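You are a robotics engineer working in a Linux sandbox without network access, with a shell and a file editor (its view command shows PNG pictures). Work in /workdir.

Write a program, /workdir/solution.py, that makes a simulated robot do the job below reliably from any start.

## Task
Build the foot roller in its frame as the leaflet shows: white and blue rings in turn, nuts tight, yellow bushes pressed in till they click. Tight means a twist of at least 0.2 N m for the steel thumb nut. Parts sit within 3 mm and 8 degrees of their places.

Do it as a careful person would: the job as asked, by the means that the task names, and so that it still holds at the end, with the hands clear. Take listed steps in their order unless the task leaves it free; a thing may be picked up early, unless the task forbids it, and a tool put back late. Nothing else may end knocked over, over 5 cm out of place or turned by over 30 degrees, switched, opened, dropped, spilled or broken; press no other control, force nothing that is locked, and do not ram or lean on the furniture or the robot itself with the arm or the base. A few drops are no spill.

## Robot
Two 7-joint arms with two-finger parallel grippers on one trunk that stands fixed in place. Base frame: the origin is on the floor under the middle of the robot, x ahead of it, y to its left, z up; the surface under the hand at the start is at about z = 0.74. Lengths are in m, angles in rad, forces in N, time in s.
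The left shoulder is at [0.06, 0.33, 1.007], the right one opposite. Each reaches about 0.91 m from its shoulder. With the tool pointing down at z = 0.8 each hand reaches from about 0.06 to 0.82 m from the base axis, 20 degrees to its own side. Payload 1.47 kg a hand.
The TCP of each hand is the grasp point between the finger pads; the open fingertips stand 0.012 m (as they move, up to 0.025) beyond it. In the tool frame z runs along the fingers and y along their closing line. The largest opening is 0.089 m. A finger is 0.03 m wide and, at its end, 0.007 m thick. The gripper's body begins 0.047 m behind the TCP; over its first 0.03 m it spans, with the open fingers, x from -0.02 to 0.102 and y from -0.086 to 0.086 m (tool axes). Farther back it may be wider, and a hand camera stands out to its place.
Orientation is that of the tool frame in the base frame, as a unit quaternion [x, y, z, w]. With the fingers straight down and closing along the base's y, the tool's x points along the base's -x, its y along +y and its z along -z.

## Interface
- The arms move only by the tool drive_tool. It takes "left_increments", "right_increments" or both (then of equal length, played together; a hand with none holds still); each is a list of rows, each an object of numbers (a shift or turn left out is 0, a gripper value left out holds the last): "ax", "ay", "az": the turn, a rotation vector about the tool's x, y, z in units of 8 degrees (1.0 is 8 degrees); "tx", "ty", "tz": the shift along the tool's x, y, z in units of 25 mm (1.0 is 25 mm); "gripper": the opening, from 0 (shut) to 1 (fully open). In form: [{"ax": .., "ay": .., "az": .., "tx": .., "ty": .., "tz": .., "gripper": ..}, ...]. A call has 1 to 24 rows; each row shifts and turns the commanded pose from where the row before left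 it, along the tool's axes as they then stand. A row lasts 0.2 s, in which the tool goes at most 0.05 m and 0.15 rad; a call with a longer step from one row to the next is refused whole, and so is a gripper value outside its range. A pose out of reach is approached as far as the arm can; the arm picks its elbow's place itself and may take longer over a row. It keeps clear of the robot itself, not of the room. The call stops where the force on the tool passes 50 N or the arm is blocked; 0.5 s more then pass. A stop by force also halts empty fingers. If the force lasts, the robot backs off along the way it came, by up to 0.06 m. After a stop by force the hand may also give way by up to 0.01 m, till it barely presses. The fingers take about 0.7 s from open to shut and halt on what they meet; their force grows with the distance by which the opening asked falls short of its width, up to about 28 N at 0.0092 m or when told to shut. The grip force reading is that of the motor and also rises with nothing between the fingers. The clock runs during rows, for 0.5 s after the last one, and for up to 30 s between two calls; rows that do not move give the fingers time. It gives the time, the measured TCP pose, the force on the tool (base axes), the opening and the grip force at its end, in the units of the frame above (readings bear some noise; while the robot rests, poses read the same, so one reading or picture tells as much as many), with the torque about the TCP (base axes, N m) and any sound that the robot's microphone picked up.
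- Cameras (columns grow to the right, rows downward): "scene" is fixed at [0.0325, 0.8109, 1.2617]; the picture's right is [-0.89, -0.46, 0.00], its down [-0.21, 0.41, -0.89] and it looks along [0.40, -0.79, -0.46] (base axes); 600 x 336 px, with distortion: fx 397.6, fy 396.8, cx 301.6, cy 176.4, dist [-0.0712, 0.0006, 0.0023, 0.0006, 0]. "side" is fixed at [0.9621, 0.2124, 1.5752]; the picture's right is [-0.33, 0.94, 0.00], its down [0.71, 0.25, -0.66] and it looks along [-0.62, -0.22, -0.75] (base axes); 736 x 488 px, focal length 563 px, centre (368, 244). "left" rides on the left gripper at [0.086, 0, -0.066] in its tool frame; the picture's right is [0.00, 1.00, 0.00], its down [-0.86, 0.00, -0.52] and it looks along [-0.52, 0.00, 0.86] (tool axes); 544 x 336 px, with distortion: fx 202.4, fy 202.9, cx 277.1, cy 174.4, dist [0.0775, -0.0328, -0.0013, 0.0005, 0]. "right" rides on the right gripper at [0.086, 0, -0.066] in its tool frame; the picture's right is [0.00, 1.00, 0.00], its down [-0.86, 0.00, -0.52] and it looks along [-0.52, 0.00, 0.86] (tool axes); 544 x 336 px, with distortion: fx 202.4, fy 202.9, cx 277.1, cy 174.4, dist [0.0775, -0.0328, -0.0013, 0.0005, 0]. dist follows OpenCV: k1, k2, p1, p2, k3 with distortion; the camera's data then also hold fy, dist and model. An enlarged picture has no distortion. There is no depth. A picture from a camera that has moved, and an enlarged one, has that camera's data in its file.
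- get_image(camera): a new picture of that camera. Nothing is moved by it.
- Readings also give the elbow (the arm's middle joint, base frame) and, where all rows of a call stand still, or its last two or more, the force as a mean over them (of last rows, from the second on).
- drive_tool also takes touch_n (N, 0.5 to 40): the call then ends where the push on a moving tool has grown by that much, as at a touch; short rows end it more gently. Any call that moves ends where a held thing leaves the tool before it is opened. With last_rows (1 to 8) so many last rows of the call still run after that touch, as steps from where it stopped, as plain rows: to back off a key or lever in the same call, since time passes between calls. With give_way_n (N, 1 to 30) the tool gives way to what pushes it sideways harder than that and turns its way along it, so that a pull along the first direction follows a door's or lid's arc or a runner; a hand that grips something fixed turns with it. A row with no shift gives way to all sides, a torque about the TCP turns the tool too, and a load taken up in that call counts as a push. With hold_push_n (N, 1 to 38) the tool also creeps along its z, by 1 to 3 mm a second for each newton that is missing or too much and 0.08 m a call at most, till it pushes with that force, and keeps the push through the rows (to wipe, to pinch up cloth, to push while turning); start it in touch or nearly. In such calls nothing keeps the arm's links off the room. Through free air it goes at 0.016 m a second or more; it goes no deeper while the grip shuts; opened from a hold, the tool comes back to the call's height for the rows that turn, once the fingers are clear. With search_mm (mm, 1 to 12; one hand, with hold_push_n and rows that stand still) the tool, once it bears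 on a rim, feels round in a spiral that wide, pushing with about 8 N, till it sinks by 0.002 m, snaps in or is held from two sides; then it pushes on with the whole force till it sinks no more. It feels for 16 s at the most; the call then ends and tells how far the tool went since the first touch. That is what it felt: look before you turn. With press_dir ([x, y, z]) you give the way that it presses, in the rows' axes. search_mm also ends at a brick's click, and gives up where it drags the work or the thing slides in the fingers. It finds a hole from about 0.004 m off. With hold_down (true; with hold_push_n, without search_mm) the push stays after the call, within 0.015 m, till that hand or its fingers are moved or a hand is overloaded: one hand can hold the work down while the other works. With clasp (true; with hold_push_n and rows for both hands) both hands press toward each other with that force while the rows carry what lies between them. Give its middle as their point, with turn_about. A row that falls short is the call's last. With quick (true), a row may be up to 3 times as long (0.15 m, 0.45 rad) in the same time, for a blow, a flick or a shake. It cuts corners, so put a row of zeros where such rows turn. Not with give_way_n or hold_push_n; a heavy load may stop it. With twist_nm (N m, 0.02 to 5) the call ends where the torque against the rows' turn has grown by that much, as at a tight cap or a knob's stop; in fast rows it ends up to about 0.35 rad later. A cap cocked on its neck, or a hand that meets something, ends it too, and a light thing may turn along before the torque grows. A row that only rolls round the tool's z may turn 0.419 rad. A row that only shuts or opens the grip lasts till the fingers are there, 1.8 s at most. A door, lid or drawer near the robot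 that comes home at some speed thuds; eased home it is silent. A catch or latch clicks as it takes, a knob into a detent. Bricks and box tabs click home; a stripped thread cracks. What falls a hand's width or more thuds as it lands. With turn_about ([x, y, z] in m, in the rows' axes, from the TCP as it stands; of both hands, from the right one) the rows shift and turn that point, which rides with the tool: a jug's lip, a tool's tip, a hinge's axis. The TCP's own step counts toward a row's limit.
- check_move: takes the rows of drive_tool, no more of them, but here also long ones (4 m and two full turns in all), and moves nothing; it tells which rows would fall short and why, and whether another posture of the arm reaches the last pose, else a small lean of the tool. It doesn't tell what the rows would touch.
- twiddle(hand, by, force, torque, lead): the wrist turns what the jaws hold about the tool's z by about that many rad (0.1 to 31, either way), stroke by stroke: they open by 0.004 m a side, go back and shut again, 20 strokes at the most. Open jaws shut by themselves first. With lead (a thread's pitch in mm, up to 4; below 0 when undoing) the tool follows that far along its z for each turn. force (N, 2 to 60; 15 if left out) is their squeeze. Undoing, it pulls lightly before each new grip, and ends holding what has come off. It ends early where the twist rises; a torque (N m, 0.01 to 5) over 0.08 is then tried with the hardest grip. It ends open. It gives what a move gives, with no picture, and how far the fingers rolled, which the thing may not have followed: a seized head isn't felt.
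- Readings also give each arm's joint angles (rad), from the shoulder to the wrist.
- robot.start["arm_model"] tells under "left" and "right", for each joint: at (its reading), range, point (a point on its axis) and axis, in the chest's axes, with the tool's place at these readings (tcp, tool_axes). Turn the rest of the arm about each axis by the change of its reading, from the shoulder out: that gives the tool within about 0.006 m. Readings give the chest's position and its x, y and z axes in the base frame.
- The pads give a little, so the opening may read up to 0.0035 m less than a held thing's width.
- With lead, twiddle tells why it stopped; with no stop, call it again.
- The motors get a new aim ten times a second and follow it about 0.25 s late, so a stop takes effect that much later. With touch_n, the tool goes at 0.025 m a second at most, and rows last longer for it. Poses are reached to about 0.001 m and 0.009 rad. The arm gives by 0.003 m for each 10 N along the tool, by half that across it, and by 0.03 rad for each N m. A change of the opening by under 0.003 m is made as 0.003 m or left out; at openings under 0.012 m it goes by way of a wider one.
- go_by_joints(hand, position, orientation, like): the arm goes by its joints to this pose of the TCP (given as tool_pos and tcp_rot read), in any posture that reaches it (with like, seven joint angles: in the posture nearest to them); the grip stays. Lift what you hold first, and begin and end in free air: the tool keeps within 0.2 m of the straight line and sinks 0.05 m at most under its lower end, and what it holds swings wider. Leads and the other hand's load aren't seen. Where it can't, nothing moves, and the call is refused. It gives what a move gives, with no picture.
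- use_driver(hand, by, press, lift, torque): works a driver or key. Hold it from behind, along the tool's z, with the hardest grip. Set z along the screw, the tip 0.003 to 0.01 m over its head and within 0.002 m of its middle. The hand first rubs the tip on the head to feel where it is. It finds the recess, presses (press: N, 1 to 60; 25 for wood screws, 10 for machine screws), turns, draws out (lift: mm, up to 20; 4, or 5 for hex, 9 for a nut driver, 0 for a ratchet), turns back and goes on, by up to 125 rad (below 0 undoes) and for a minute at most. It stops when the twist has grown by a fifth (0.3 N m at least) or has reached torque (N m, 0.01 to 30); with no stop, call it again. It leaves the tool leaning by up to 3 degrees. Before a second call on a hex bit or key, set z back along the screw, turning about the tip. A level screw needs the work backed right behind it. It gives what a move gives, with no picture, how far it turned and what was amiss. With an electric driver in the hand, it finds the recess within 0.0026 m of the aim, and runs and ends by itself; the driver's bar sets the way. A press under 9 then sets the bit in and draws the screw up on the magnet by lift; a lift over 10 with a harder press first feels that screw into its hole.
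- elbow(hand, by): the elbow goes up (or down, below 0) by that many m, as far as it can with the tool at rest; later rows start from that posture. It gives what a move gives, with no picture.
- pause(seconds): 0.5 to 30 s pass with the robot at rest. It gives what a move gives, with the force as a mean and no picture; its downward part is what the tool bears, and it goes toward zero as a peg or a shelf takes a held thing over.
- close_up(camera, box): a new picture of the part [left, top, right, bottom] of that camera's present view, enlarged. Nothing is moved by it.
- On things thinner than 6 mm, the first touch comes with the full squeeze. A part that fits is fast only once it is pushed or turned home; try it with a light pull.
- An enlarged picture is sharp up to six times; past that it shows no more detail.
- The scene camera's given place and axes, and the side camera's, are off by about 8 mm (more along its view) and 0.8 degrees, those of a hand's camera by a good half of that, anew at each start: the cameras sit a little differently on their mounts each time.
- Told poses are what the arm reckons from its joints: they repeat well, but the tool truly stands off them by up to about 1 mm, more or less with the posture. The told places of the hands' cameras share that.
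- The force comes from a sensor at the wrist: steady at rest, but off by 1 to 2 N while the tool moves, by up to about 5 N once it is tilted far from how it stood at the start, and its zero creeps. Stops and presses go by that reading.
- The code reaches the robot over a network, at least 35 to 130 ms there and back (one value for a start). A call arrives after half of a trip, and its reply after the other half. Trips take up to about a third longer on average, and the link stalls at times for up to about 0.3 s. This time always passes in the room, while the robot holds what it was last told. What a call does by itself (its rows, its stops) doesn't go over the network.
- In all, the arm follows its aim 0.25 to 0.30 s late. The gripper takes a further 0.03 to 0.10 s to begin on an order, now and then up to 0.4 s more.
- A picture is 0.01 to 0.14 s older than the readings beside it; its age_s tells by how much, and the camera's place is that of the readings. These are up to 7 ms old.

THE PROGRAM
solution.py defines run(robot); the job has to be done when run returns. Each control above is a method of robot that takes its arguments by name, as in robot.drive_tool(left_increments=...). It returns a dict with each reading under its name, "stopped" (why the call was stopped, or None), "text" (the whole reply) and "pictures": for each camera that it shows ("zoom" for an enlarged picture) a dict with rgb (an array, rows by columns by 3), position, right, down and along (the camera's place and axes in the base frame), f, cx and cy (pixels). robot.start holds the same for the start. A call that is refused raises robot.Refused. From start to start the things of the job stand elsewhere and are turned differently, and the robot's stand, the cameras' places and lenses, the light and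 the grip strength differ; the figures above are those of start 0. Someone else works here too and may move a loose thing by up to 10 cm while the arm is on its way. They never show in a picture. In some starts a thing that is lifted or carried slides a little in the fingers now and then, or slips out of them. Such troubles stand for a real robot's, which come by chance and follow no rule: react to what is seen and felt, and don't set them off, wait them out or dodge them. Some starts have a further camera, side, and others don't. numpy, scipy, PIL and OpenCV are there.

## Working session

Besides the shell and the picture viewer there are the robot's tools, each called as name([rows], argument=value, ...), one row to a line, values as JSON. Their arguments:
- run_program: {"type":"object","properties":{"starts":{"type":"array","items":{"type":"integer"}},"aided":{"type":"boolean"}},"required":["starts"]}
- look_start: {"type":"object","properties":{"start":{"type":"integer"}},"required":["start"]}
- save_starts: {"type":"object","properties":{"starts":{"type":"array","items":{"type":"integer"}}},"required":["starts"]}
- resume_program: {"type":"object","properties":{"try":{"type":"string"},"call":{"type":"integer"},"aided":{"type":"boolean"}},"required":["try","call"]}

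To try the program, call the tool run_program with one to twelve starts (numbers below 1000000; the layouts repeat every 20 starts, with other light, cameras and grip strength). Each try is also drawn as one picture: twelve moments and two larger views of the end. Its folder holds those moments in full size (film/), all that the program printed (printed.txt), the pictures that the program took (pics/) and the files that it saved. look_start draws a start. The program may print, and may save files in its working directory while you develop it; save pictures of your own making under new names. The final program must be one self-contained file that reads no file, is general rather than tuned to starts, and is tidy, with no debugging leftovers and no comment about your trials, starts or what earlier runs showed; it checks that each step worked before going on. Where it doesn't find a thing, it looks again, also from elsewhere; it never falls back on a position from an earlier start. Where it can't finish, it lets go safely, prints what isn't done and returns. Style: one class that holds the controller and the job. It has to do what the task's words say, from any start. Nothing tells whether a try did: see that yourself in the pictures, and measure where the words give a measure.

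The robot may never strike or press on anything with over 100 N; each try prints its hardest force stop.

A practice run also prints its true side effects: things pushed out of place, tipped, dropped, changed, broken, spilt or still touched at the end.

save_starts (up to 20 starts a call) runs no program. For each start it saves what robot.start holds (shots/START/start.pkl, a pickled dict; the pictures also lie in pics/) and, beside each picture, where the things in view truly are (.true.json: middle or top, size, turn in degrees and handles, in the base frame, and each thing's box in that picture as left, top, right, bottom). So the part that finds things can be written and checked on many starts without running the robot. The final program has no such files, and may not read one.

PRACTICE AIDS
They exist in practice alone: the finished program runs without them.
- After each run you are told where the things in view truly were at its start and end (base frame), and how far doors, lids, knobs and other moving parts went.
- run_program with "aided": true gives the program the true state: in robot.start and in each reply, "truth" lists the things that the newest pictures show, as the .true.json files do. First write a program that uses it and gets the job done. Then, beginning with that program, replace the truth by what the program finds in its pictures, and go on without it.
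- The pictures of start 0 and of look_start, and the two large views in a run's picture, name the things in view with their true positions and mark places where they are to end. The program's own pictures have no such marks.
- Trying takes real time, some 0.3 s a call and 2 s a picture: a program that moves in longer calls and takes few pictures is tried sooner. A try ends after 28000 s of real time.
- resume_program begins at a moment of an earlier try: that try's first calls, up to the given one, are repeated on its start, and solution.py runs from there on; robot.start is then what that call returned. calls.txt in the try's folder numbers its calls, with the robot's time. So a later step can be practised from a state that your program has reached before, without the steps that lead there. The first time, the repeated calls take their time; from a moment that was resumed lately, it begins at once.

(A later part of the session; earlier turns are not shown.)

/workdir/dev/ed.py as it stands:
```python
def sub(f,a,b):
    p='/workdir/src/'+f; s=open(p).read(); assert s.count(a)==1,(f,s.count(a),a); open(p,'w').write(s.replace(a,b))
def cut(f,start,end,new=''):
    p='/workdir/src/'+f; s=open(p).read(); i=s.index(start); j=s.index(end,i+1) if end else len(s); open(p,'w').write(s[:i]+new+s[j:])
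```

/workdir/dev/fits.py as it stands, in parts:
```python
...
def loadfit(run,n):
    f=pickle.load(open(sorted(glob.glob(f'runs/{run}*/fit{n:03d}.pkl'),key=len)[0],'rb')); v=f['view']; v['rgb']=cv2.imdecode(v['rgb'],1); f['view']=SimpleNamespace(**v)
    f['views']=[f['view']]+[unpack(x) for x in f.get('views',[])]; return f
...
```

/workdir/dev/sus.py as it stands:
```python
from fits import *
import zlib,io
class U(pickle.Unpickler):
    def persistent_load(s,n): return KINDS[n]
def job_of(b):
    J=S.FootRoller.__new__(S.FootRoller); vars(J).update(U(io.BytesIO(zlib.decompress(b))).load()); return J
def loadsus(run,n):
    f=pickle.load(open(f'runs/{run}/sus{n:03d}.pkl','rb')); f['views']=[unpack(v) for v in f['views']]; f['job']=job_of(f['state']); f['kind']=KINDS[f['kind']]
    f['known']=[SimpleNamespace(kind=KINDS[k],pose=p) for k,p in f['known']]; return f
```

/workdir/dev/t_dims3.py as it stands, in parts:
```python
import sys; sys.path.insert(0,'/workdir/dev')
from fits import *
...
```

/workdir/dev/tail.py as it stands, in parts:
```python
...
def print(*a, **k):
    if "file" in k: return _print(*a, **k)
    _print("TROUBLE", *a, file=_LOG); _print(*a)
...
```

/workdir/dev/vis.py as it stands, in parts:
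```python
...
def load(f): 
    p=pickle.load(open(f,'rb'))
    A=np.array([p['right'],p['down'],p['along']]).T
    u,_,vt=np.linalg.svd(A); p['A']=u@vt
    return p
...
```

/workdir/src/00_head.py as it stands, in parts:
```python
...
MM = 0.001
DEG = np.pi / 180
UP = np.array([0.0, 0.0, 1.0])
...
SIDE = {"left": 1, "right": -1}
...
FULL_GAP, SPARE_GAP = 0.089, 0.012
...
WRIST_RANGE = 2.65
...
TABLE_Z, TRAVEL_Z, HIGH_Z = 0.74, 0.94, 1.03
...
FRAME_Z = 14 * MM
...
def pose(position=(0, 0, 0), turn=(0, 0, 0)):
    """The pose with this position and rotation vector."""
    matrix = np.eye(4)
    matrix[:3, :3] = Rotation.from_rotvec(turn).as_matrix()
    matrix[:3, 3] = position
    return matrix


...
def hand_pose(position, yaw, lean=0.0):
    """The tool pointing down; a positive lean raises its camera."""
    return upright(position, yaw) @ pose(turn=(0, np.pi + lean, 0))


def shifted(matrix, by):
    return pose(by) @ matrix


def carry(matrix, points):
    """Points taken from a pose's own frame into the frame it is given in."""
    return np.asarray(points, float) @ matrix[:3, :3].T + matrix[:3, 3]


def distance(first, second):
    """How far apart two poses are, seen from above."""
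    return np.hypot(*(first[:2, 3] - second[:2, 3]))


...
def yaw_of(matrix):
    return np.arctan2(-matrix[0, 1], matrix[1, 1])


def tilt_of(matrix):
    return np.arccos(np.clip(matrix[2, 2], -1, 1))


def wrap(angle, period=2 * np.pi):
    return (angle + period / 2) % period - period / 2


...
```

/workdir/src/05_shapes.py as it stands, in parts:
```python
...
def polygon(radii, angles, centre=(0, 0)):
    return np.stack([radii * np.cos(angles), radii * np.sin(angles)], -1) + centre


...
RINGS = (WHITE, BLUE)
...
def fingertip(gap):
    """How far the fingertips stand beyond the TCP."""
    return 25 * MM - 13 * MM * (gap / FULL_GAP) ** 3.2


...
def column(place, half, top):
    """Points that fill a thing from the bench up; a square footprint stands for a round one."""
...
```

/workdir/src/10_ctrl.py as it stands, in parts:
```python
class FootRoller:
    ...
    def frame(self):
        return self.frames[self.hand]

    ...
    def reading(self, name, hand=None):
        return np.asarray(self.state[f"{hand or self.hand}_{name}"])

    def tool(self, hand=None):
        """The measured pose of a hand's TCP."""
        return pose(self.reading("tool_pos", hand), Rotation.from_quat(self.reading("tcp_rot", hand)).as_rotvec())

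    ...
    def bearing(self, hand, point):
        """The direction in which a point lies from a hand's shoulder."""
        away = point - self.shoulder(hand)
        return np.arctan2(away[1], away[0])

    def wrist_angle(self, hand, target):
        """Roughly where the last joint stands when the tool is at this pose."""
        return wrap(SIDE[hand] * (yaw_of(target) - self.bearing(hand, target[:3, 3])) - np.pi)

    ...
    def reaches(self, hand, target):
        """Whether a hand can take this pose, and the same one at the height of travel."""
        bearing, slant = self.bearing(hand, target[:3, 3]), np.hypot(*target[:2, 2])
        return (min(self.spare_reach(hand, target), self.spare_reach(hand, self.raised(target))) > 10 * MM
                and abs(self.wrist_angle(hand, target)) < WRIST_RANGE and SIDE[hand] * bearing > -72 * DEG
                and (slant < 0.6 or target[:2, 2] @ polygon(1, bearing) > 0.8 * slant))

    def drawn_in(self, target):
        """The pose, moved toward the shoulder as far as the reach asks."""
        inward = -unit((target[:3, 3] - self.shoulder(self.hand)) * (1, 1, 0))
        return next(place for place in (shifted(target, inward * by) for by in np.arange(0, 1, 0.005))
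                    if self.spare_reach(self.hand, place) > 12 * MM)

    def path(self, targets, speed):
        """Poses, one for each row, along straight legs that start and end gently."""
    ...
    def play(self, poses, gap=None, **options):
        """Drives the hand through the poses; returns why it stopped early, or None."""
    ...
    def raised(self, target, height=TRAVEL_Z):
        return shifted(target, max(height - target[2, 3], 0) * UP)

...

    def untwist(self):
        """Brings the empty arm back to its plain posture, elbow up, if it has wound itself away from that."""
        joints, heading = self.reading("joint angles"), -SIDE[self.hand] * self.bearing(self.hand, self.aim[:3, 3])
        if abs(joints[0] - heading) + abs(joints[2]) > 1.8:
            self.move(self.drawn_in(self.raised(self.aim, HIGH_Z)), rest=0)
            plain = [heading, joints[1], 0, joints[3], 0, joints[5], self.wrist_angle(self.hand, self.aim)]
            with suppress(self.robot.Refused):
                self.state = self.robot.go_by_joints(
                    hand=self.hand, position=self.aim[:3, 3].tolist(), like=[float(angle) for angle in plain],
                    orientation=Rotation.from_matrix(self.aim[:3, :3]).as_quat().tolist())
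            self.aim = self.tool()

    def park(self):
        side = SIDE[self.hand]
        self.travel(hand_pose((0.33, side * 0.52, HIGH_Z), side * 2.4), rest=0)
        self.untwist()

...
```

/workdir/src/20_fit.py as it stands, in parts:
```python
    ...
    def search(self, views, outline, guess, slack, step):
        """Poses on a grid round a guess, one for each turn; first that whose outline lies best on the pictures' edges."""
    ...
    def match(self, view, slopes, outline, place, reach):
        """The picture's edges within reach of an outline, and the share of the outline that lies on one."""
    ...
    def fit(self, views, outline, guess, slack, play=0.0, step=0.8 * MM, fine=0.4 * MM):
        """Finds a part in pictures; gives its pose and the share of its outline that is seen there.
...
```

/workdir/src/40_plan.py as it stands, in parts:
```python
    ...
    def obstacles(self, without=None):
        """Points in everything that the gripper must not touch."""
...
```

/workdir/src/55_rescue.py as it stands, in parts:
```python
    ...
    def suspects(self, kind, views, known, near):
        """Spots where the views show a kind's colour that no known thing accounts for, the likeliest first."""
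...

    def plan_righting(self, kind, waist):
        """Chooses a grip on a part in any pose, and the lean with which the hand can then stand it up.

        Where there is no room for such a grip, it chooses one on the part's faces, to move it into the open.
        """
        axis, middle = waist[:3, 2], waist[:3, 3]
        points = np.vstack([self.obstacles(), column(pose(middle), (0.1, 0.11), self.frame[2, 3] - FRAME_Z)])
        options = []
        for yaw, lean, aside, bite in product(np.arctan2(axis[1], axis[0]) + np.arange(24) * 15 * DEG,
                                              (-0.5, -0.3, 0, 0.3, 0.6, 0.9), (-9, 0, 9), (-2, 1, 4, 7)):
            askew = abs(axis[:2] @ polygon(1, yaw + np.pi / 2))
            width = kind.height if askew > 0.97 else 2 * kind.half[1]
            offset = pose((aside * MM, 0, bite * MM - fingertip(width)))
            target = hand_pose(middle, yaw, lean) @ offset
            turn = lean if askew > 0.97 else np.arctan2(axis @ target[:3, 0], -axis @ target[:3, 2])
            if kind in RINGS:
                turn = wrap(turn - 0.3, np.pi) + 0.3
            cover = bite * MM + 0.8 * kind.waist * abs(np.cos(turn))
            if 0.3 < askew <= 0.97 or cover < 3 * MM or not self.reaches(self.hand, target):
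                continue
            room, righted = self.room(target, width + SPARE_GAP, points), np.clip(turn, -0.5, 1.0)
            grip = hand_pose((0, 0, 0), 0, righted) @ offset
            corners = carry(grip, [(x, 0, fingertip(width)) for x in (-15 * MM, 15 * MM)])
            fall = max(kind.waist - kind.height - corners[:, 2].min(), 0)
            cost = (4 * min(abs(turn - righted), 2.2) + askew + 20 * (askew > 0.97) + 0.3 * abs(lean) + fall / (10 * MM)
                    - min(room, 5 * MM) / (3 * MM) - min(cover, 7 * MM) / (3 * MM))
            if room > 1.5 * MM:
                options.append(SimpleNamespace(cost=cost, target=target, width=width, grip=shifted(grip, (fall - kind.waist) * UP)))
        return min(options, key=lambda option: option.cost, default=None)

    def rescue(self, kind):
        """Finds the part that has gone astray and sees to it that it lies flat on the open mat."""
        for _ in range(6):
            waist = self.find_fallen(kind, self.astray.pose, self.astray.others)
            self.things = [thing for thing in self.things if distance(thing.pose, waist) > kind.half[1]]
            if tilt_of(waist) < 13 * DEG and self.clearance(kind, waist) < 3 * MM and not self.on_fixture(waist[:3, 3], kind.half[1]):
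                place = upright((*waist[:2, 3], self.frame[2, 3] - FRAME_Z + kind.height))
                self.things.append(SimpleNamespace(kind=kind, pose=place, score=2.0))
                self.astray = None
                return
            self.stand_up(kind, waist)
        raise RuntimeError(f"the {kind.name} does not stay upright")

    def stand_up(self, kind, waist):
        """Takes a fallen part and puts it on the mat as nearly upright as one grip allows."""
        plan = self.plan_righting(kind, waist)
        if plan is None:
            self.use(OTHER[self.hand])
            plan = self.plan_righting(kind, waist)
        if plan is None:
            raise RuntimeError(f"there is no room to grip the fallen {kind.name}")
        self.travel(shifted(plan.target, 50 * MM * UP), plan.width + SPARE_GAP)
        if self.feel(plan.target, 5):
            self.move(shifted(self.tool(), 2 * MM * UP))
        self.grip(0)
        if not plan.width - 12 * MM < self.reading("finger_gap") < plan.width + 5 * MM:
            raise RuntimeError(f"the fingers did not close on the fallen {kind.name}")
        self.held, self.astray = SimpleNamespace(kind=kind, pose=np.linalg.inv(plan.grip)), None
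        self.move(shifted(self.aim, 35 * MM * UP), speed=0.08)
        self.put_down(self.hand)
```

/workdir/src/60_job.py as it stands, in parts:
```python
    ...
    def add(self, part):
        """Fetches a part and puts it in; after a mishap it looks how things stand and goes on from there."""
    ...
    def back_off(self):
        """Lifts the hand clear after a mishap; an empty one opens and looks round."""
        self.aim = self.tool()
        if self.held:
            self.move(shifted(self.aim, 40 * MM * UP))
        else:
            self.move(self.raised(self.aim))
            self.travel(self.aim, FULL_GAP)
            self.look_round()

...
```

run_program(starts=[0,3,6,10], aided=true)

```text
start 0: the program ran to its end; ended at 854 s after 379 calls; force stops 0; side effects: none; picture: runs/021_start0/film.png
truly, at the start (base frame, m): hexagon shaft middle [0.275, -0.015, 0.815], turned -90.0 degrees; knobbed ring middle [0.488, -0.132, 0.749], turned -122.0 degrees; ribbed ring middle [0.243, -0.406, 0.749], turned -174.0 degrees; knobbed ring middle [0.508, 0.088, 0.749], turned 133.0 degrees; ribbed ring middle [0.204, -0.029, 0.749], turned -101.0 degrees; knobbed ring middle [0.531, 0.363, 0.749], turned 121.0 degrees; hexagon shaft middle [0.275, -0.085, 0.815], turned -90.0 degrees; ribbed ring middle [0.307, -0.364, 0.749], turned 50.0 degrees; knobbed ring middle [0.247, 0.103, 0.749], turned 70.0 degrees; ribbed ring middle [0.442, -0.216, 0.749], turned -68.0 degrees; knobbed ring middle [0.527, 0.181, 0.749], turned 70.0 degrees; ribbed ring middle [0.296, -0.216, 0.749], turned -44.0 degrees; side plate middle [0.356, 0.314, 0.745], turned -97.0 degrees; flanged bush middle [0.415, 0.149, 0.748], turned 54.0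 degrees; steel thumb nut middle [0.525, -0.267, 0.747], turned -94.0 degrees; flanged bush middle [0.384, -0.241, 0.748], turned -35.0 degrees
truly, at the end (base frame, m): hexagon shaft middle [0.275, -0.015, 0.815], turned -90.0 degrees; knobbed ring middle [0.489, -0.13, 0.749], turned -114.0 degrees; ribbed ring middle [0.243, -0.406, 0.749], turned -174.0 degrees; knobbed ring middle [0.508, 0.088, 0.749], turned 133.0 degrees; ribbed ring middle [0.204, -0.029, 0.749], turned -101.0 degrees; knobbed ring middle [0.531, 0.363, 0.749], turned 121.0 degrees; hexagon shaft middle [0.275, -0.085, 0.815], turned -90.0 degrees; ribbed ring middle [0.307, -0.364, 0.749], turned 50.0 degrees; knobbed ring middle [0.247, 0.103, 0.749], turned 70.0 degrees; ribbed ring middle [0.442, -0.216, 0.749], turned -68.0 degrees; knobbed ring middle [0.527, 0.181, 0.749], turned 70.0 degrees; ribbed ring middle [0.296, -0.216, 0.749], turned -44.0 degrees; side plate middle [0.356, 0.314, 0.745], turned -97.0 degrees; flanged bush middle [0.465, 0.231, 0.748], turned 49.0 degrees; steel thumb nut middle [0.561, -0.166, 0.747], turned 174.0 degrees; flanged bush middle [0.355, -0.272, 0.748], turned 11.0 degrees
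there is no room to grip the fallen thumb nut
there is no room to grip the fallen thumb nut
the yellow bush is no longer where it was
fitted 17 calls 379

start 3: the program ran to its end; ended at 2477 s after 1008 calls; force stops 0; side effects: none; picture: runs/021_start3/film.png
truly, at the start (base frame, m): hexagon shaft middle [0.375, 0.135, 0.815], turned -90.0 degrees; knobbed ring middle [0.519, 0.286, 0.749], turned -94.0 degrees; ribbed ring middle [0.424, 0.155, 0.749], turned -94.0 degrees; knobbed ring middle [0.44, 0.249, 0.749], turned 54.0 degrees; ribbed ring middle [0.565, -0.049, 0.749], turned 101.0 degrees; knobbed ring middle [0.5, 0.564, 0.749], turned -35.0 degrees; hexagon shaft middle [0.375, 0.065, 0.815], turned -90.0 degrees; ribbed ring middle [0.496, -0.261, 0.749], turned -60.0 degrees; knobbed ring middle [0.369, 0.478, 0.749], turned -21.0 degrees; ribbed ring middle [0.38, -0.289, 0.749], turned 64.0 degrees; knobbed ring middle [0.61, 0.449, 0.749], turned 178.0 degrees; ribbed ring middle [0.493, -0.125, 0.749], turned -105.0 degrees; side plate middle [0.358, 0.287, 0.745], turned 93.0 degrees; flanged bush middle [0.615, -0.101, 0.748], turned -98.0 degrees; steel thumb nut middle [0.47, -0.039, 0.747], turned 105.0 degrees; flanged bush middle [0.417, -0.211, 0.748], turned -110.0 degrees
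truly, at the end (base frame, m): hexagon shaft middle [0.375, 0.135, 0.815], turned -90.0 degrees; knobbed ring middle [0.519, 0.286, 0.749], turned -94.0 degrees; ribbed ring middle [0.424, 0.156, 0.749], turned -94.0 degrees; knobbed ring middle [0.44, 0.249, 0.749], turned 54.0 degrees; ribbed ring middle [0.565, -0.049, 0.749], turned 101.0 degrees; knobbed ring middle [0.5, 0.564, 0.749], turned -35.0 degrees; hexagon shaft middle [0.375, 0.065, 0.815], turned -90.0 degrees; ribbed ring middle [0.496, -0.261, 0.749], turned -60.0 degrees; knobbed ring middle [0.369, 0.478, 0.749], turned -21.0 degrees; ribbed ring middle [0.38, -0.289, 0.749], turned 64.0 degrees; knobbed ring middle [0.61, 0.449, 0.749], turned 178.0 degrees; ribbed ring middle [0.493, -0.125, 0.749], turned -105.0 degrees; side plate middle [0.358, 0.287, 0.745], turned 93.0 degrees; flanged bush middle [0.524, -0.041, 0.748], turned 34.0 degrees; steel thumb nut middle [0.4, -0.074, 0.747], turned 141.0 degrees; flanged bush middle [0.417, -0.211, 0.748], turned -110.0 degrees
the thumb nut does not stay upright
the thumb nut does not stay upright
there is no room to grip the fallen yellow bush
there is no room to grip the fallen yellow bush
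the thumb nut does not stay upright
fitted 17 calls 1008

start 6: the program ran to its end; ended at 801 s after 384 calls; force stops 0; side effects: none; picture: runs/021_start6/film.png
truly, at the start (base frame, m): hexagon shaft middle [0.425, 0.085, 0.815], turned -90.0 degrees; knobbed ring middle [0.655, 0.187, 0.749], turned -76.0 degrees; ribbed ring middle [0.477, -0.263, 0.749], turned 169.0 degrees; knobbed ring middle [0.534, 0.195, 0.749], turned 49.0 degrees; ribbed ring middle [0.511, -0.352, 0.749], turned -173.0 degrees; knobbed ring middle [0.656, 0.428, 0.749], turned -119.0 degrees; hexagon shaft middle [0.425, 0.015, 0.815], turned -90.0 degrees; ribbed ring middle [0.54, -0.246, 0.749], turned 160.0 degrees; knobbed ring middle [0.427, 0.25, 0.749], turned 108.0 degrees; ribbed ring middle [0.655, -0.036, 0.749], turned -177.0 degrees; knobbed ring middle [0.687, 0.292, 0.749], turned 31.0 degrees; ribbed ring middle [0.64, -0.356, 0.749], turned -60.0 degrees; side plate middle [0.491, 0.469, 0.745], turned -144.0 degrees; flanged bush middle [0.715, -0.302, 0.748], turned -131.0 degrees; steel thumb nut middle [0.371, -0.228, 0.747], turned -103.0 degrees; flanged bush middle [0.635, 0.036, 0.748], turned 67.0 degrees
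truly, at the end (base frame, m): hexagon shaft middle [0.425, 0.085, 0.815], turned -90.0 degrees; knobbed ring middle [0.655, 0.187, 0.749], turned -76.0 degrees; ribbed ring middle [0.477, -0.263, 0.749], turned 169.0 degrees; knobbed ring middle [0.534, 0.195, 0.749], turned 49.0 degrees; ribbed ring middle [0.511, -0.352, 0.749], turned -173.0 degrees; knobbed ring middle [0.656, 0.428, 0.749], turned -119.0 degrees; hexagon shaft middle [0.425, 0.015, 0.815], turned -90.0 degrees; ribbed ring middle [0.54, -0.246, 0.749], turned 160.0 degrees; knobbed ring middle [0.427, 0.25, 0.749], turned 108.0 degrees; ribbed ring middle [0.656, -0.034, 0.749], turned -176.0 degrees; knobbed ring middle [0.687, 0.292, 0.749], turned 31.0 degrees; ribbed ring middle [0.64, -0.356, 0.749], turned -60.0 degrees; side plate middle [0.491, 0.469, 0.745], turned -144.0 degrees; flanged bush middle [0.715, -0.302, 0.748], turned -131.0 degrees; steel thumb nut middle [0.371, -0.228, 0.747], turned -103.0 degrees; flanged bush middle [0.523, -0.083, 0.751], turned -78.0 degrees
there is no room to grip the fallen yellow bush
there is no room to grip the fallen yellow bush
fitted 17 calls 384

start 10: the program ran to its end; ended at 1228 s after 532 calls; force stops 0; side effects: none; picture: runs/021_start10/film.png
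truly, at the start (base frame, m): hexagon shaft middle [0.375, 0.085, 0.815], turned -90.0 degrees; knobbed ring middle [0.484, 0.352, 0.749], turned 119.0 degrees; ribbed ring middle [0.471, -0.287, 0.749], turned 61.0 degrees; knobbed ring middle [0.507, 0.527, 0.749], turned 100.0 degrees; ribbed ring middle [0.348, -0.099, 0.749], turned 40.0 degrees; knobbed ring middle [0.486, 0.218, 0.749], turned 41.0 degrees; hexagon shaft middle [0.375, 0.015, 0.815], turned -90.0 degrees; ribbed ring middle [0.733, -0.19, 0.749], turned 111.0 degrees; knobbed ring middle [0.602, 0.11, 0.749], turned 44.0 degrees; ribbed ring middle [0.322, 0.06, 0.749], turned 142.0 degrees; knobbed ring middle [0.347, 0.436, 0.749], turned -128.0 degrees; ribbed ring middle [0.556, -0.113, 0.749], turned -158.0 degrees; side plate middle [0.343, 0.258, 0.745], turned 97.0 degrees; flanged bush middle [0.627, -0.002, 0.748], turned 41.0 degrees; steel thumb nut middle [0.374, -0.266, 0.747], turned -90.0 degrees; flanged bush middle [0.652, -0.324, 0.748], turned 24.0 degrees
truly, at the end (base frame, m): hexagon shaft middle [0.375, 0.085, 0.815], turned -90.0 degrees; knobbed ring middle [0.484, 0.352, 0.749], turned 119.0 degrees; ribbed ring middle [0.471, -0.287, 0.749], turned 61.0 degrees; knobbed ring middle [0.507, 0.527, 0.749], turned 100.0 degrees; ribbed ring middle [0.348, -0.099, 0.749], turned 40.0 degrees; knobbed ring middle [0.486, 0.218, 0.749], turned 41.0 degrees; hexagon shaft middle [0.375, 0.015, 0.815], turned -90.0 degrees; ribbed ring middle [0.733, -0.19, 0.749], turned 111.0 degrees; knobbed ring middle [0.602, 0.11, 0.749], turned 44.0 degrees; ribbed ring middle [0.322, 0.06, 0.749], turned 142.0 degrees; knobbed ring middle [0.347, 0.436, 0.749], turned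 -128.0 degrees; ribbed ring middle [0.582, -0.168, 0.749], turned 167.0 degrees; side plate middle [0.343, 0.258, 0.745], turned 97.0 degrees; flanged bush middle [0.605, -0.029, 0.748], turned 160.0 degrees; steel thumb nut middle [0.374, -0.266, 0.747], turned -90.0 degrees; flanged bush middle [0.652, -0.324, 0.748], turned 24.0 degrees
the yellow bush is no longer where it was
the thumb nut does not stay upright
the right arm fell short of its aim
the right arm fell short of its aim
the right arm fell short of its aim
=rest)
              ^^^^^^^^^^^^^^^^^^^
  File "solution.py", line 422, in move
    raise RuntimeError(f"the {self.hand} arm fell short of its aim")
RuntimeError: the right arm fell short of its aim

fitted 17 calls 532
```

```bash
cd /workdir && cat > dev/rs.sh <<'EOF'
#!/bin/bash
for d in /workdir/runs/$1*; do echo "== $(basename $d)"; grep -a "^ADD\|examined\|righting\|TROUBLE\|RESCUED" $d/log.txt | sed 's/np.float64//g; s/ examined [a-z]* [a-z]* \[[^]]*\]/ex/; s/[()'"'"',]//g; s/TROUBLE/!/; s/righting/rt/; s/flange\|steel //; s/^ADD 0/\nADD/' | tr '\n' '|' | sed 's/||/\n/g' | cut -c1-${2:-900}; echo; done
EOF
chmod +x dev/rs.sh; dev/rs.sh 021
```

```text
== 021_start0
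|ADD thumb nut 0 call 48|ex 7 [471.7 -265.2 750.1] -1.5 [ [0.472 -0.266 0.747] 0]|RESCUED
ADD yellow bush 0 call 85|ex 0 [350.8 -211.8 750.9] -1.1 [ [0.351 -0.213 0.748] 0]|RESCUED
ADD yellow bush 0 call 119|ex 179 [349.2 -214.2 744.5] -1.2 [ [0.349 -0.215 0.748] 180]| rt right 5.84 [340.2 -213.0 768.2] yaw-8 lean-0.00 put1.00|ex 179 [380.1 -262.5 744.6] -1.0 [ [0.38 -0.263 0.748] 180]| rt right 5.8 [371.7 -259.2 768.4] yaw-21 lean-0.00 put1.00|ex 179 [378.0 -252.1 744.8] -0.8 [ [0.378 -0.253 0.748] 180]| rt right 5.65 [375.1 -250.2 770.0] yaw-33 lean-0.50 put1.00|ex 1 [355.2 -271.2 750.9] -1.2 [ [0.355 -0.272 0.748] 0]|RESCUED
ADD thumb nut 0 call 247|ex False|ex 177 [562.1 -164.5 744.4] -2.0 [ [0.561 -0.166 0.747] 180]| rt right None| rt left None|! there is no room to grip the fallen thumb nut|ex False|ex 179 [561.8 -164.8 744.5] -1.5 [ [0.561 -0.166 0.747] 180]| rt right None| rt left None|! there is no room to grip the fallen thumb nut
ADD thumb nut 0 call 337|ex 6 [368.0 -223.8 750.1] -1.4 []|RESCUED
ADD yellow bush 0 call 372|! the yellow bush is no longer where it was|

== 021_start10
|ADD thumb nut 0 call 51|ex 86 [563.9 -140.1 754.4] 0.5 []| rt right 17.0 [561.2 -131.5 775.3] yaw-73 lean-0.00 put-0.00|ex 89 [500.1 -135.1 753.4] -0.3 []| rt right -2.37 [494.8 -144.3 773.3] yaw-120 lean0.90 put-0.50|ex 1 [503.7 -131.9 750.2] -0.3 []|RESCUED
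ADD yellow bush 0 call 144|ex 180 [584.0 -69.6 744.8] -0.4 [ [0.583 -0.069 0.748] 180]| rt right 5.46 [586.4 -72.1 770.0] yaw135 lean-0.50 put1.00|ex 1 [623.7 -88.9 751.3] -0.4 [ [0.623 -0.088 0.748] 0]|RESCUED
ADD yellow bush 0 call 207|! the yellow bush is no longer where it was
ADD thumb nut 0 call 212|ex 179 [477.7 -107.1 744.7] -1.0 []| rt right 5.5 [473.3 -115.0 768.3] yaw61 lean-0.00 put1.00|ex 179 [478.1 -132.9 744.9] -0.6 []| rt right 5.45 [475.0 -141.4 768.6] yaw70 lean-0.00 put1.00|ex 178 [495.5 -131.4 745.0] -0.9 []| rt right 5.31 [488.7 -125.7 768.7] yaw-40 lean-0.00 put1.00|ex 178 [511.4 -127.9 744.9] -1.0 []| rt right 5.35 [520.4 -127.5 768.6] yaw-177 lean-0.00 put1.00|ex 178 [511.1 -132.0 744.6] -1.3 []| rt right 5.41 [520.1 -130.9 768.3] yaw-173 lean-0.00 put1.00|ex 178 [511.3 -130.6 744.8] -1.0 []| rt right 5.39 [509.3 -133.5 769.9] yaw55 lean-0.50 put1.00|! the thumb nut does not stay upright|ex 74 [494.8 -132.4 755.9] 1.4 []| rt right -3.63 [509.3 -135.0 773.0] yaw170 lean-0.30 put1.00|ex 1 [501.8 -133.3 750.2] -0.3 []|RESCUED
ADD thumb nut 0 call 468|ex 89 [403.6 -89.9 754.5] 0.7 []| rt right -2.63 [393.4 -92.8 774.4] yaw-164 lean0.90 put-0.50|! the right arm fell short of its aim|! the right arm fell short of its aim
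ADD yellow bush 0 call 524|! the right arm fell short of its aim|

== 021_start3
|ADD thumb nut 0 call 48|ex 177 [462.4 -61.7 744.9] -1.5 [ [0.463 -0.062 0.747] 180]| rt right 5.4 [455.4 -56.1 768.5] yaw-39 lean-0.00 put1.00|ex 178 [429.3 -64.2 744.7] -1.4 [ [0.429 -0.064 0.747] 180]| rt right 5.54 [434.5 -71.5 768.4] yaw125 lean-0.00 put1.00|ex 178 [431.8 -67.6 744.8] -1.3 [ [0.432 -0.067 0.747] 180]| rt right 5.51 [428.9 -76.1 768.5] yaw71 lean-0.00 put1.00|ex 179 [430.8 -67.1 745.0] -0.8 [ [0.431 -0.067 0.747] 180]| rt right 5.51 [434.8 -75.2 768.7] yaw116 lean-0.00 put1.00|ex 179 [428.9 -58.4 744.8] -1.1 [ [0.429 -0.058 0.747] 180]| rt right 5.57 [436.0 -63.9 768.4] yaw142 lean-0.00 put1.00|ex 178 [430.6 -63.4 745.0] -1.1 [ [0.431 -0.063 0.747] 180]| rt right 5.43 [430.8 -72.4 768.7] yaw91 lean-0.00 put1.00|! the thumb nut does not stay upright|ex 178 [429.8 -64.0 744.7] -1.3 [ [0.43 -0.064 0.747] 180]| rt right 5.56 [427.4 -72.7 768.4] yaw75 lean-0.00 put1.00|ex
ADD yellow bush 0 call 419|ex 90 [568.1 -104.1 752.7] -0.5 [ [0.571 -0.103 0.753] 90]| rt right -2.66 [559.1 -109.8 772.6] yaw-148 lean0.90 put-0.50|ex 0 [580.0 -129.1 751.7] -0.3 [ [0.58 -0.129 0.748] 0]|RESCUED
ADD yellow bush 0 call 483|ex 178 [426.3 112.9 742.6] -0.8 [ [0.427 0.112 0.748] 180]| rt left None| rt right None|! there is no room to grip the fallen yellow bush|ex 179 [426.2 112.8 742.7] -0.4 [ [0.427 0.112 0.748] 180]| rt left None| rt right None|! there is no room to grip the fallen yellow bush
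ADD thumb nut 0 call 544|ex 178 [432.1 -65.7 744.7] -1.3 [ [0.432 -0.066 0.747] 180]| rt right 5.55 [423.7 -62.6 768.4] yaw-20 lean-0.00 put1.00|ex 178 [426.6 -60.0 744.9] -1.3 [ [0.427 -0.06 0.747] 180]| rt right 5.44 [419.9 -54.0 768.6] yaw-42 lean-0.00 put1.00|ex 179 [429.5 -63.3 744.8] -1.0 [ [0.429 -0.063 0.747] 180]| rt right 5.58 [435.0 -70.4 768.5] yaw127 lean-0.00 put1.00|ex 179 [432.7 -66.2 744.8] -1.1 [ [0.433 -0.066 0.747] 180]| rt right 5.58 [441.0 -62.6 768.5] yaw-156 lean-0.00 put1.00|ex 179 [430.5 -62.0 744.7] -1.2 [ [0.43 -0.062 0.747] 180]| rt right 5.62 [432.9 -64.4 769.8] yaw135 lean-0.50 put1.00|ex 2 [399.9 -73.8 750.1] -0.8 [ [0.4 -0.074 0.747] 0]|RESCUED
ADD thumb nut 0 call 728|ex 179 [390.0 -188.2 745.3] -0.6 []| rt right 5.41 [381.1 -187.0 769.0] yaw-8 lean-0.00 put1.00|ex 180 [362.4 -154.6 745.4] -0.4 []| rt right 5.41 [364.8 -145.9 769.1] yaw-106 lean-0.00 put1.00|ex 179 [364.4 -145.2 745.3] -0.7 []| rt right 5.36 [369.9 -138.1 769.0] yaw-128 lean-0.00 put1.00|ex 178 [362.5 -140.4 745.3] -0.9 []| rt right 5.29 [370.5 -136.2 769.0] yaw-153 lean-0.00 put1.00|ex 179 [365.9 -143.7 745.1] -0.8 []| rt right 5.47 [374.9 -144.2 768.8] yaw177 lean-0.00 put1.00|ex 178 [365.8 -148.0 745.0] -1.1 []| rt right 5.43 [357.0 -146.0 768.7] yaw-13 lean-0.00 put1.00|! the thumb nut does not stay upright|ex 179 [364.9 -139.3 745.0] -0.8 []| rt right 5.51 [367.3 -136.9 770.1] yaw-135 lean-0.50 put1.00|ex 3 [340.1 -163.0 750.9] -0.1 []|RESCUED
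ADD yellow bush 0 call 973|ex 0 [524.0 -41.0 751.5] -0.5 [ [0.524 -0.041 0.748] 0]|RESCUED|

== 021_start6
|ADD thumb nut 0 call 51|ex 4 [547.3 -82.1 750.5] -0.8 []|RESCUED
ADD yellow bush 0 call 89|ex 8 [518.7 -78.3 752.5] -0.7 [ [0.518 -0.078 0.749] 7]| rt right -2.87 [510.6 -82.2 773.3] yaw-154 lean-0.00 put-0.07|ex 0 [467.9 -115.2 751.7] -0.5 [ [0.467 -0.115 0.748] 0]|RESCUED
ADD yellow bush 0 call 151|ex 89 [632.1 -188.5 753.2] -0.3 [ [0.63 -0.185 0.753] 90]| rt right -2.14 [632.9 -190.4 775.7] yaw114 lean-0.50 put1.00|ex 49 [616.7 -176.8 753.5] -0.8 [ [0.618 -0.177 0.751] 49]| rt right -4.0 [608.1 -174.2 771.3] yaw-17 lean-0.00 put0.86|ex 0 [613.8 -179.3 751.7] -0.5 [ [0.613 -0.179 0.748] 0]|RESCUED
ADD thumb nut 0 call 242|ex 1 [627.2 -60.8 750.4] -0.7 []|RESCUED
ADD thumb nut 0 call 289|ex 1 [511.4 -106.6 750.5] -0.6 []|RESCUED
ADD yellow bush 0 call 323|ex 48 [526.1 -83.2 753.6] -0.8 [ [0.523 -0.083 0.751] 49]| rt right None| rt left None|! there is no room to grip the fallen yellow bush|ex 48 [526.0 -83.2 753.4] -1.0 [ [0.523 -0.083 0.751] 49]| rt right None| rt left None|! there is no room to grip the fallen yellow bush|
```

```bash
cd /workdir && grep -a -B6 "no longer" runs/021_start0/log.txt runs/021_start10/log.txt -h | cut -c1-170; grep -a -B7 -A12 -m1 "fell short" runs/021_start10/log.txt | grep -v things | cut -c1-330
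```

```text
  #374 drive l t845 r12  p[360.6, 177.4, 939.8] F[0.2, 0.0, 0.5] M[-0.01, 0.06, -0.01] g88.8 q[0.3, -0.7, 0.2, 2.8, 0.2, 0.7, -0.2] 
 things sh200(276,-87) sh200(276,-17) wh78(598,-314) bl81(698,-490) ye200(355,-271) bl96(202,-28) wh97(246,106) bl97(296,-216) wh97(490,-126) bl97(244,-406) bl98(308,-364
 fit88 locate bush 0.87 d[0.7, 1.0, -1.1, 0.0, 0.0, 0.0] at[414.7, 149.0, 754.9]
 plan left yaw120 lean0 room30 direct True
  #377 drive l t850 r16  p[414.3, 149.6, 801.1] F[0.3, 0.0, 0.7] M[-0.02, 0.04, -0.02] g36.3 q[0.3, 0.1, 0.2, 2.5, -0.0, 0.6, -0.6] 
 fit89 close_on bush 0.00 d[-0.0, -0.0, 0.0, 0.0, 0.0, -0.0] at[414.7, 149.0, 754.9]
TROUBLE the yellow bush is no longer where it was
--
  #208 drive r t466 r7  p[568.2, -111.6, 940.7] F[0.4, -0.5, -0.3] M[0.07, 0.05, 0.04] g88.4 q[-0.2, 0.1, 0.6, 2.1, -0.1, 0.6, 0.1] 
 things wh98(348,434) wh99(508,526) sh200(376,19) sh200(376,89) th77(286,-60) th200(504,-132) th80(600,88) to92(346,254) bl92(320,58) bl79(798,-388) wh94(484,354) bl98(34
 fit50 locate bush 0.87 d[0.2, -0.3, 0.0, 0.0, 0.0, 0.0] at[623.8, -89.1, 756.4]
 plan right yaw-135 lean0 room30 direct True
  #211 drive r t470 r14  p[623.9, -89.5, 803.1] F[0.0, -1.1, -0.2] M[0.17, 0.0, 0.02] g36.4 q[-0.0, 0.7, 0.5, 1.6, -0.4, 0.9, -0.1] 
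 fit51 close_on bush 0.00 d[0.0, 0.0, 0.0, 0.0, 0.0, 0.0] at[623.8, -89.1, 756.4]
TROUBLE the yellow bush is no longer where it was
  #517 drive r t1206 r6  p[393.8, -92.9, 808.9] F[3.4, 0.5, -0.4] M[-0.06, 0.33, 0.06] g27.5 q[0.2, 0.6, 0.8, 2.8, 0.8, -1.3, -0.3] 
PUT_DOWN ['right'] call 517
  #518 drive r t1209 r14  p[453.2, -126.9, 803.6] F[0.7, -0.6, -1.1] M[0.05, 0.13, -0.04] g27.5 q[0.1, 1.3, 0.9, 1.0, 2.5, -1.7, -2.6] 
  #519 drive r t1212 r12 {'touch_n': 3} p[453.5, -127.1, 769.2] F[0.8, -0.5, -0.5] M[0.02, 0.18, -0.04] g27.5 q[0.1, 1.3, 0.9, 0.9, 2.5, -1.6, -2.6] stopped in row 12 (right hand): the force on the tool changed by as much as was asked; the commanded pose now lies on the row's line, as far along as the tool got
  #520 drive r t1213 r1  p[453.5, -127.1, 769.1] F[1.1, -0.5, -0.7] M[0.05, 0.19, -0.05] g39.1 q[0.1, 1.3, 0.9, 1.0, 2.5, -1.6, -2.6] 
  #521 drive r t1215 r9  p[452.4, -127.4, 863.2] F[0.8, -0.3, -0.5] M[0.04, 0.14, -0.04] g39.1 q[0.3, 1.1, 0.2, 0.9, 3.1, -1.7, -2.9] right hand out of reach, approached as far as the arm can: row 4 (row 4: joint 5, 6 at its end (1 is at the shoulder); short by 0.009 m and 0.0 rad)
  #522 drive r t1216 r6  p[452.8, -127.5, 866.9] F[0.8, -0.5, -0.5] M[0.05, 0.14, -0.04] g39.1 q[0.3, 1.1, 0.2, 0.9, 3.0, -1.7, -2.9] right hand out of reach, approached as far as the arm can: row 1 (row 1: joint 5, 6 at its end (1 is at the shoulder); short by 0.009 m and 0.0 rad)
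TROUBLE the right arm fell short of its aim
  #523 drive r t1216 r5  p[452.4, -127.8, 869.0] F[1.0, -0.7, -0.7] M[0.07, 0.18, -0.05] g39.1 q[0.3, 1.0, 0.2, 0.9, 3.1, -1.7, -2.9] right hand out of reach, approached as far as the arm can: row 1 (row 1: joint 5, 6 at its end (1 is at the shoulder); short by 0.01 m and 0.0 rad)
  #524 drive r t1217 r5  p[451.6, -128.1, 873.2] F[1.1, -0.4, -0.6] M[0.03, 0.19, -0.04] g39.1 q[0.3, 1.0, 0.2, 1.0, 3.1, -1.7, -2.9] right hand out of reach, approached as far as the arm can: row 1 (row 1: joint 5, 6 at its end (1 is at the shoulder); short by 0.008 m and 0.0 rad)
TROUBLE the right arm fell short of its aim
ADD 0 yellow bush 0 call 524
  #525 drive r t1218 r14  p[450.6, -128.4, 876.5] F[1.0, -0.3, -0.2] M[0.03, 0.14, -0.03] g88.7 q[0.3, 1.0, 0.2, 1.0, 3.0, -1.7, -2.9] right hand out of reach, approached as far as the arm can: row 1 (row 1: joint 5, 6 at its end (1 is at the shoulder); short by 0.008 m and 0.0 rad)
  #526 drive r t1221 r10  p[552.9, -59.1, 940.2] F[1.4, -0.4, 0.1] M[0.05, 0.2, 0.06] g88.7 q[0.1, 0.7, 0.8, 1.3, 2.5, -1.1, -2.7] 
 fit112 locate bush 0.88 d[-0.1, -0.0, 0.4, 0.0, 0.0, 0.0] at[605.9, -30.0, 756.4]
 plan right yaw-120 lean0 room27 direct True
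  #529 drive r t1224 r15  p[576.0, -47.0, 939.9] F[0.8, 0.0, 0.0] M[-0.01, 0.13, 0.02] g37.1 q[0.3, 1.2, 1.3, 0.6, 2.0, -1.6, -3.1] right hand out of reach, approached as far as the arm can: row 4 (row 4: joint 7 at its end (1 is at the shoulder); short by 0.011 m and 0.105 rad)
  #530 drive r t1224 r8  p[577.1, -46.8, 928.6] F[1.1, -0.4, -0.4] M[0.05, 0.17, 0.04] g37.1 q[0.2, 1.3, 1.6, 0.6, 1.7, -1.6, -3.1] right hand out of reach, approached as far as the arm can: row 2 (row 2: joint 6, 7 at its end (1 is at the shoulder); short by 0.024 m and 0.07 rad)
TROUBLE the right arm fell short of its aim
```

```bash
cd /workdir && python3 - <<'EOF'
import pickle,glob,re,numpy as np
s=pickle.load(open(sorted(glob.glob('shots/*/start.pkl'))[0],'rb'))
m=s['arm_model']['right']
for j in (m['joints'] if 'joints' in m else m): print(j if not isinstance(j,str) else (j,m[j]))
Q=[]
for f in glob.glob('runs/019*/log.txt'):
    for l in open(f,errors='ignore'):
        x=re.search(r' q(\[.*?\])',l)
        if x: Q.append(eval(x[1]))
Q=np.array(Q); print(np.percentile(Q,[0,0.5,5,50,95,99.5,100],axis=0).round(1))
EOF
grep -a -c "out of reach" runs/019*/log.txt runs/021*/log.txt; grep -n "check_move" dev/*.py | head -5
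```

```text
('at', [1.32872, -0.67527, -0.7676, 2.17939, -0.45152, 1.49278, -2.42199])
('range', [[-3.05433, 3.05433], [-2.02458, 2.05949], [-3.05433, 3.05433], [-0.05236, 3.15905], [-3.05433, 3.05433], [-1.65806, 3.10669], [-3.05433, 3.05433]])
('point', [[0.06, -0.33, 0.0], [0.06, -0.33, 0.0], [0.0161, -0.5078, 0.2287], [0.0586, -0.4879, 0.2523], [0.3415, -0.2844, 0.2954], [0.3415, -0.2844, 0.2954], [0.3987, -0.2343, 0.1985]])
('axis', [[0.0, 0.0, 1.0], [-0.9708, 0.2397, 0.0], [-0.1498, -0.6068, 0.7806], [-0.5687, 0.6987, 0.4341], [0.7493, 0.6577, -0.0772], [-0.6598, 0.7515, -0.0011], [0.0013, -0.0003, -1.0]])
('slides', [False, False, False, False, False, False, False])
('tcp', [0.3989, -0.2344, 0.0487])
('tool_axes', [[-1.0, -0.0009, -0.0013], [-0.0009, 1.0, -0.0003], [0.0013, -0.0003, -1.0]])
[[-2.3 -1.1 -0.9  0.8 -1.1  0.2 -2.7]
 [-1.8 -0.9 -0.8  1.  -0.8  0.4 -2.5]
 [-0.6 -0.7 -0.5  1.4 -0.5  0.5 -1.5]
 [ 0.3  0.2  0.2  2.1 -0.1  0.9 -0.5]
 [ 0.8  0.7  0.9  2.8  0.3  1.3  0.9]
 [ 1.2  1.   2.3  3.1  0.7  1.6  2.7]
 [ 1.4  1.1  2.8  3.2  1.2  1.9  3.1]]
runs/019_start12/log.txt:0
runs/019_start14/log.txt:0
runs/019_start15/log.txt:0
runs/019_start16/log.txt:0
runs/019_start18/log.txt:0
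runs/019_start19/log.txt:0
runs/019_start2/log.txt:0
runs/019_start24/log.txt:0
runs/019_start29/log.txt:0
runs/019_start5/log.txt:0
runs/019_start7/log.txt:0
runs/019_start8/log.txt:0
runs/021_start0/log.txt:0
runs/021_start10/log.txt:9
runs/021_start3/log.txt:1
runs/021_start6/log.txt:0
dev/tail.py:16:            if name not in ("get_image", "close_up", "check_move"):
```

```bash
cd /workdir && cat > /tmp/e.py <<'EOF'
import sys; sys.path.insert(0,'/workdir/dev')
from ed import *
cut('10_ctrl.py','    def untwist(self):','    def park(','''    def untwist(self):
        """Brings the arm back to its plain posture, high over the bench, if it has wound itself away from that."""
        joints, heading = self.reading("joint angles"), -SIDE[self.hand] * self.bearing(self.hand, self.aim[:3, 3])
        if abs(joints[0] - heading) + abs(joints[2]) > 1.8 or abs(joints[4]) > 1.5 or joints[5] < 0:
            high = self.drawn_in(self.raised(hand_pose(self.aim[:3, 3], yaw_of(self.aim)), HIGH_Z))
            wrist = np.clip(self.wrist_angle(self.hand, high), -WRIST_RANGE, WRIST_RANGE)
            if self.play(self.path([self.raised(self.aim), high], 0.2)) is None and self.tool()[2, 3] > TRAVEL_Z:
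                with suppress(self.robot.Refused):
                    self.state = self.robot.go_by_joints(
                        hand=self.hand, position=high[:3, 3].tolist(),
                        orientation=Rotation.from_matrix(high[:3, :3]).as_quat().tolist(),
                        like=np.array([heading, joints[1], 0, joints[3], 0, abs(joints[5]), wrist]).tolist())
            self.aim = self.tool()

''')
cut('55_rescue.py','    def plan_righting(','    def rescue(','''    def plan_righting(self, kind, waist):
        """Chooses a grip on a part in any pose, and the lean with which the hand can then stand it up.

        Where there is no room for a grip across the part's rim, it takes any grip that moves it into the open.
        """
        axis, middle = waist[:3, 2], waist[:3, 3]
        contact = middle + axis * kind.waist * np.linspace(-1, 1, 7)[:, None]
        points = np.vstack([self.obstacles(), column(pose(middle), (0.1, 0.11), self.frame[2, 3] - FRAME_Z)])
        points, options = points[np.linalg.norm(points - middle, axis=1) < 0.3], []
        for yaw, lean in product(np.arctan2(axis[1], axis[0]) + np.arange(24) * 15 * DEG, (-0.5, -0.25, 0, 0.25, 0.45, 0.85)):
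            centred, askew = hand_pose(middle, yaw, lean), abs(axis[:2] @ polygon(1, yaw + np.pi / 2))
            width = 2 * kind.half[1] * np.sqrt(1 - askew ** 2) + kind.height * askew
            turn = np.arctan2(axis @ centred[:3, 0], -axis @ centred[:3, 2])
            turn = wrap(turn - 0.3, np.pi) + 0.3 if kind in RINGS else turn
            righted = np.clip(turn, -0.5, 1.0) if askew < 0.3 else 0.0
            effort = (6 * abs(turn - righted) + askew if askew < 0.3 else 25 - 3 * askew) + 0.3 * abs(lean) + 2 * (lean > 0.5)
            for aside, bite in product(np.arange(-12, 13, 4) * MM, np.array([-3, -1, 1, 3, 5, 7]) * MM):
                offset = pose((aside, 0, bite - fingertip(width)))
                target, grip = centred @ offset, hand_pose((0, 0, 0), 0, righted) @ offset
                x, _, z = carry(np.linalg.inv(target), contact).T
                cover = np.minimum(15 * MM - np.abs(x), fingertip(width) - z).clip(0, 5 * MM).mean()
                if cover > 1.5 * MM and self.reaches(self.hand, target):
                    room = self.room(target, width + SPARE_GAP, points)
                    corners = carry(grip, [(x, 0, fingertip(width)) for x in (-15 * MM, 15 * MM)])
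                    fall = max(kind.waist - kind.height - corners[:, 2].min(), 0)
                    if room > 1.5 * MM:
                        options.append(SimpleNamespace(cost=effort + (fall / 10 - min(room, 5 * MM) / 3 - cover / 2) / MM,
                                                       target=target, width=width, grip=shifted(grip, (fall - kind.waist) * UP)))
        return min(options, key=lambda option: option.cost, default=None)

''')
sub('55_rescue.py','''        if not plan.width - 12 * MM < self.reading("finger_gap") < plan.width + 5 * MM:''','''        if not kind.height - 8 * MM < self.reading("finger_gap") < plan.width + 5 * MM:''')
sub('55_rescue.py','''speed=0.08)
        self.put_down''','''speed=0.08)
        self.untwist()
        self.put_down''')
sub('60_job.py','''        self.aim = self.tool()
        if self.held:
''','''        self.aim = self.tool()
        self.untwist()
        if self.held:
''')
EOF
python3 /tmp/e.py; cat > /tmp/a.py <<'EOF'
import sys; sys.path.insert(0,'/workdir/dev')
from sus import *
import re
for run in ('021_start0','021_start3','021_start6','021_start10'):
    seen=set()
    L=open(f'runs/{run}/log.txt',errors='ignore').read().split('\n'); last=None; fits=[]
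    for i,l in enumerate(L):
        if m:=re.match(r' suspects(\d+)',l): last=int(m[1]); fits=[]
        if m:=re.match(r' fit(\d+) examine \S+ ([\d.]+)',l): fits.append(int(m[1]))
        if l.startswith(' examined') and L[i+1].startswith(' righting'):
            tilt=int(re.search(r'\] \((\d+)',l)[1]); pos=eval(re.search(r'\(\d+, (\[.*?\])',l)[1]); key=(round(pos[0]/20),round(pos[1]/20),round(tilt/30))
            if key in seen: continue
            seen.add(key)
            fs=[loadfit(run,n) for n in fits]; f=min(fs,key=lambda f:np.linalg.norm(f['pose'][:3,3]*1000-pos)+abs(tilt_of(f['pose'])/DEG-tilt))
            s=loadsus(run,last); J=s['job']; J.hand=L[i+1].split()[1]; J.things=[t for t in J.things if distance(t.pose,f['pose'])>s['kind'].half[1]]
            t=time.process_time(); r=J.plan_righting(s['kind'],f['pose'])
            print(run[4:],s['kind'].name[:6],tilt,pos,J.hand,'t%.0f'%(time.process_time()-t),r and (f"c{r.cost:.1f} yaw{yaw_of(r.target)/DEG:.0f} lean{np.arcsin(-r.target[:3,0]@-UP):.2f} put{np.arcsin(r.grip[2,0]):.2f} w{r.width*1000:.0f}",six(np.linalg.inv(r.target)@f['pose'])[:3].round(0)))
EOF
python3 /tmp/a.py
```

```text
(no output)
```

```bash
cd /workdir && grep -a -A1 " examined" runs/021_start6/log.txt | head -8 | cut -c1-200; grep -a -B2 " righting" runs/021_start6/log.txt | head -4 | cut -c1-150
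```

```text
 examined thumb nut [548.0, -82.0, 752.0] (4, [547.3, -82.1, 750.5], np.float64(-0.8), [])
RESCUED
--
 examined yellow bush [518.0, -78.0, 752.0] (8, [518.7, -78.3, 752.5], np.float64(-0.7), [('flange', [0.518, -0.078, 0.749], 7)])
STAND_UP ['yellow bush'] call 123
--
 examined yellow bush [468.0, -116.0, 752.0] (0, [467.9, -115.2, 751.7], np.float64(-0.5), [('flange', [0.467, -0.115, 0.748], 0)])
RESCUED
 examined yellow bush [518.0, -78.0, 752.0] (8, [518.7, -78.3, 752.5], np.float64(-0.7), [('flange', [0.518, -0.078, 0.749], 7)])
STAND_UP ['yellow bush'] call 123
 righting right (np.float64(-2.87), [510.6, -82.2, 773.3], 'yaw-154 lean-0.00 put-0.07')
--
```

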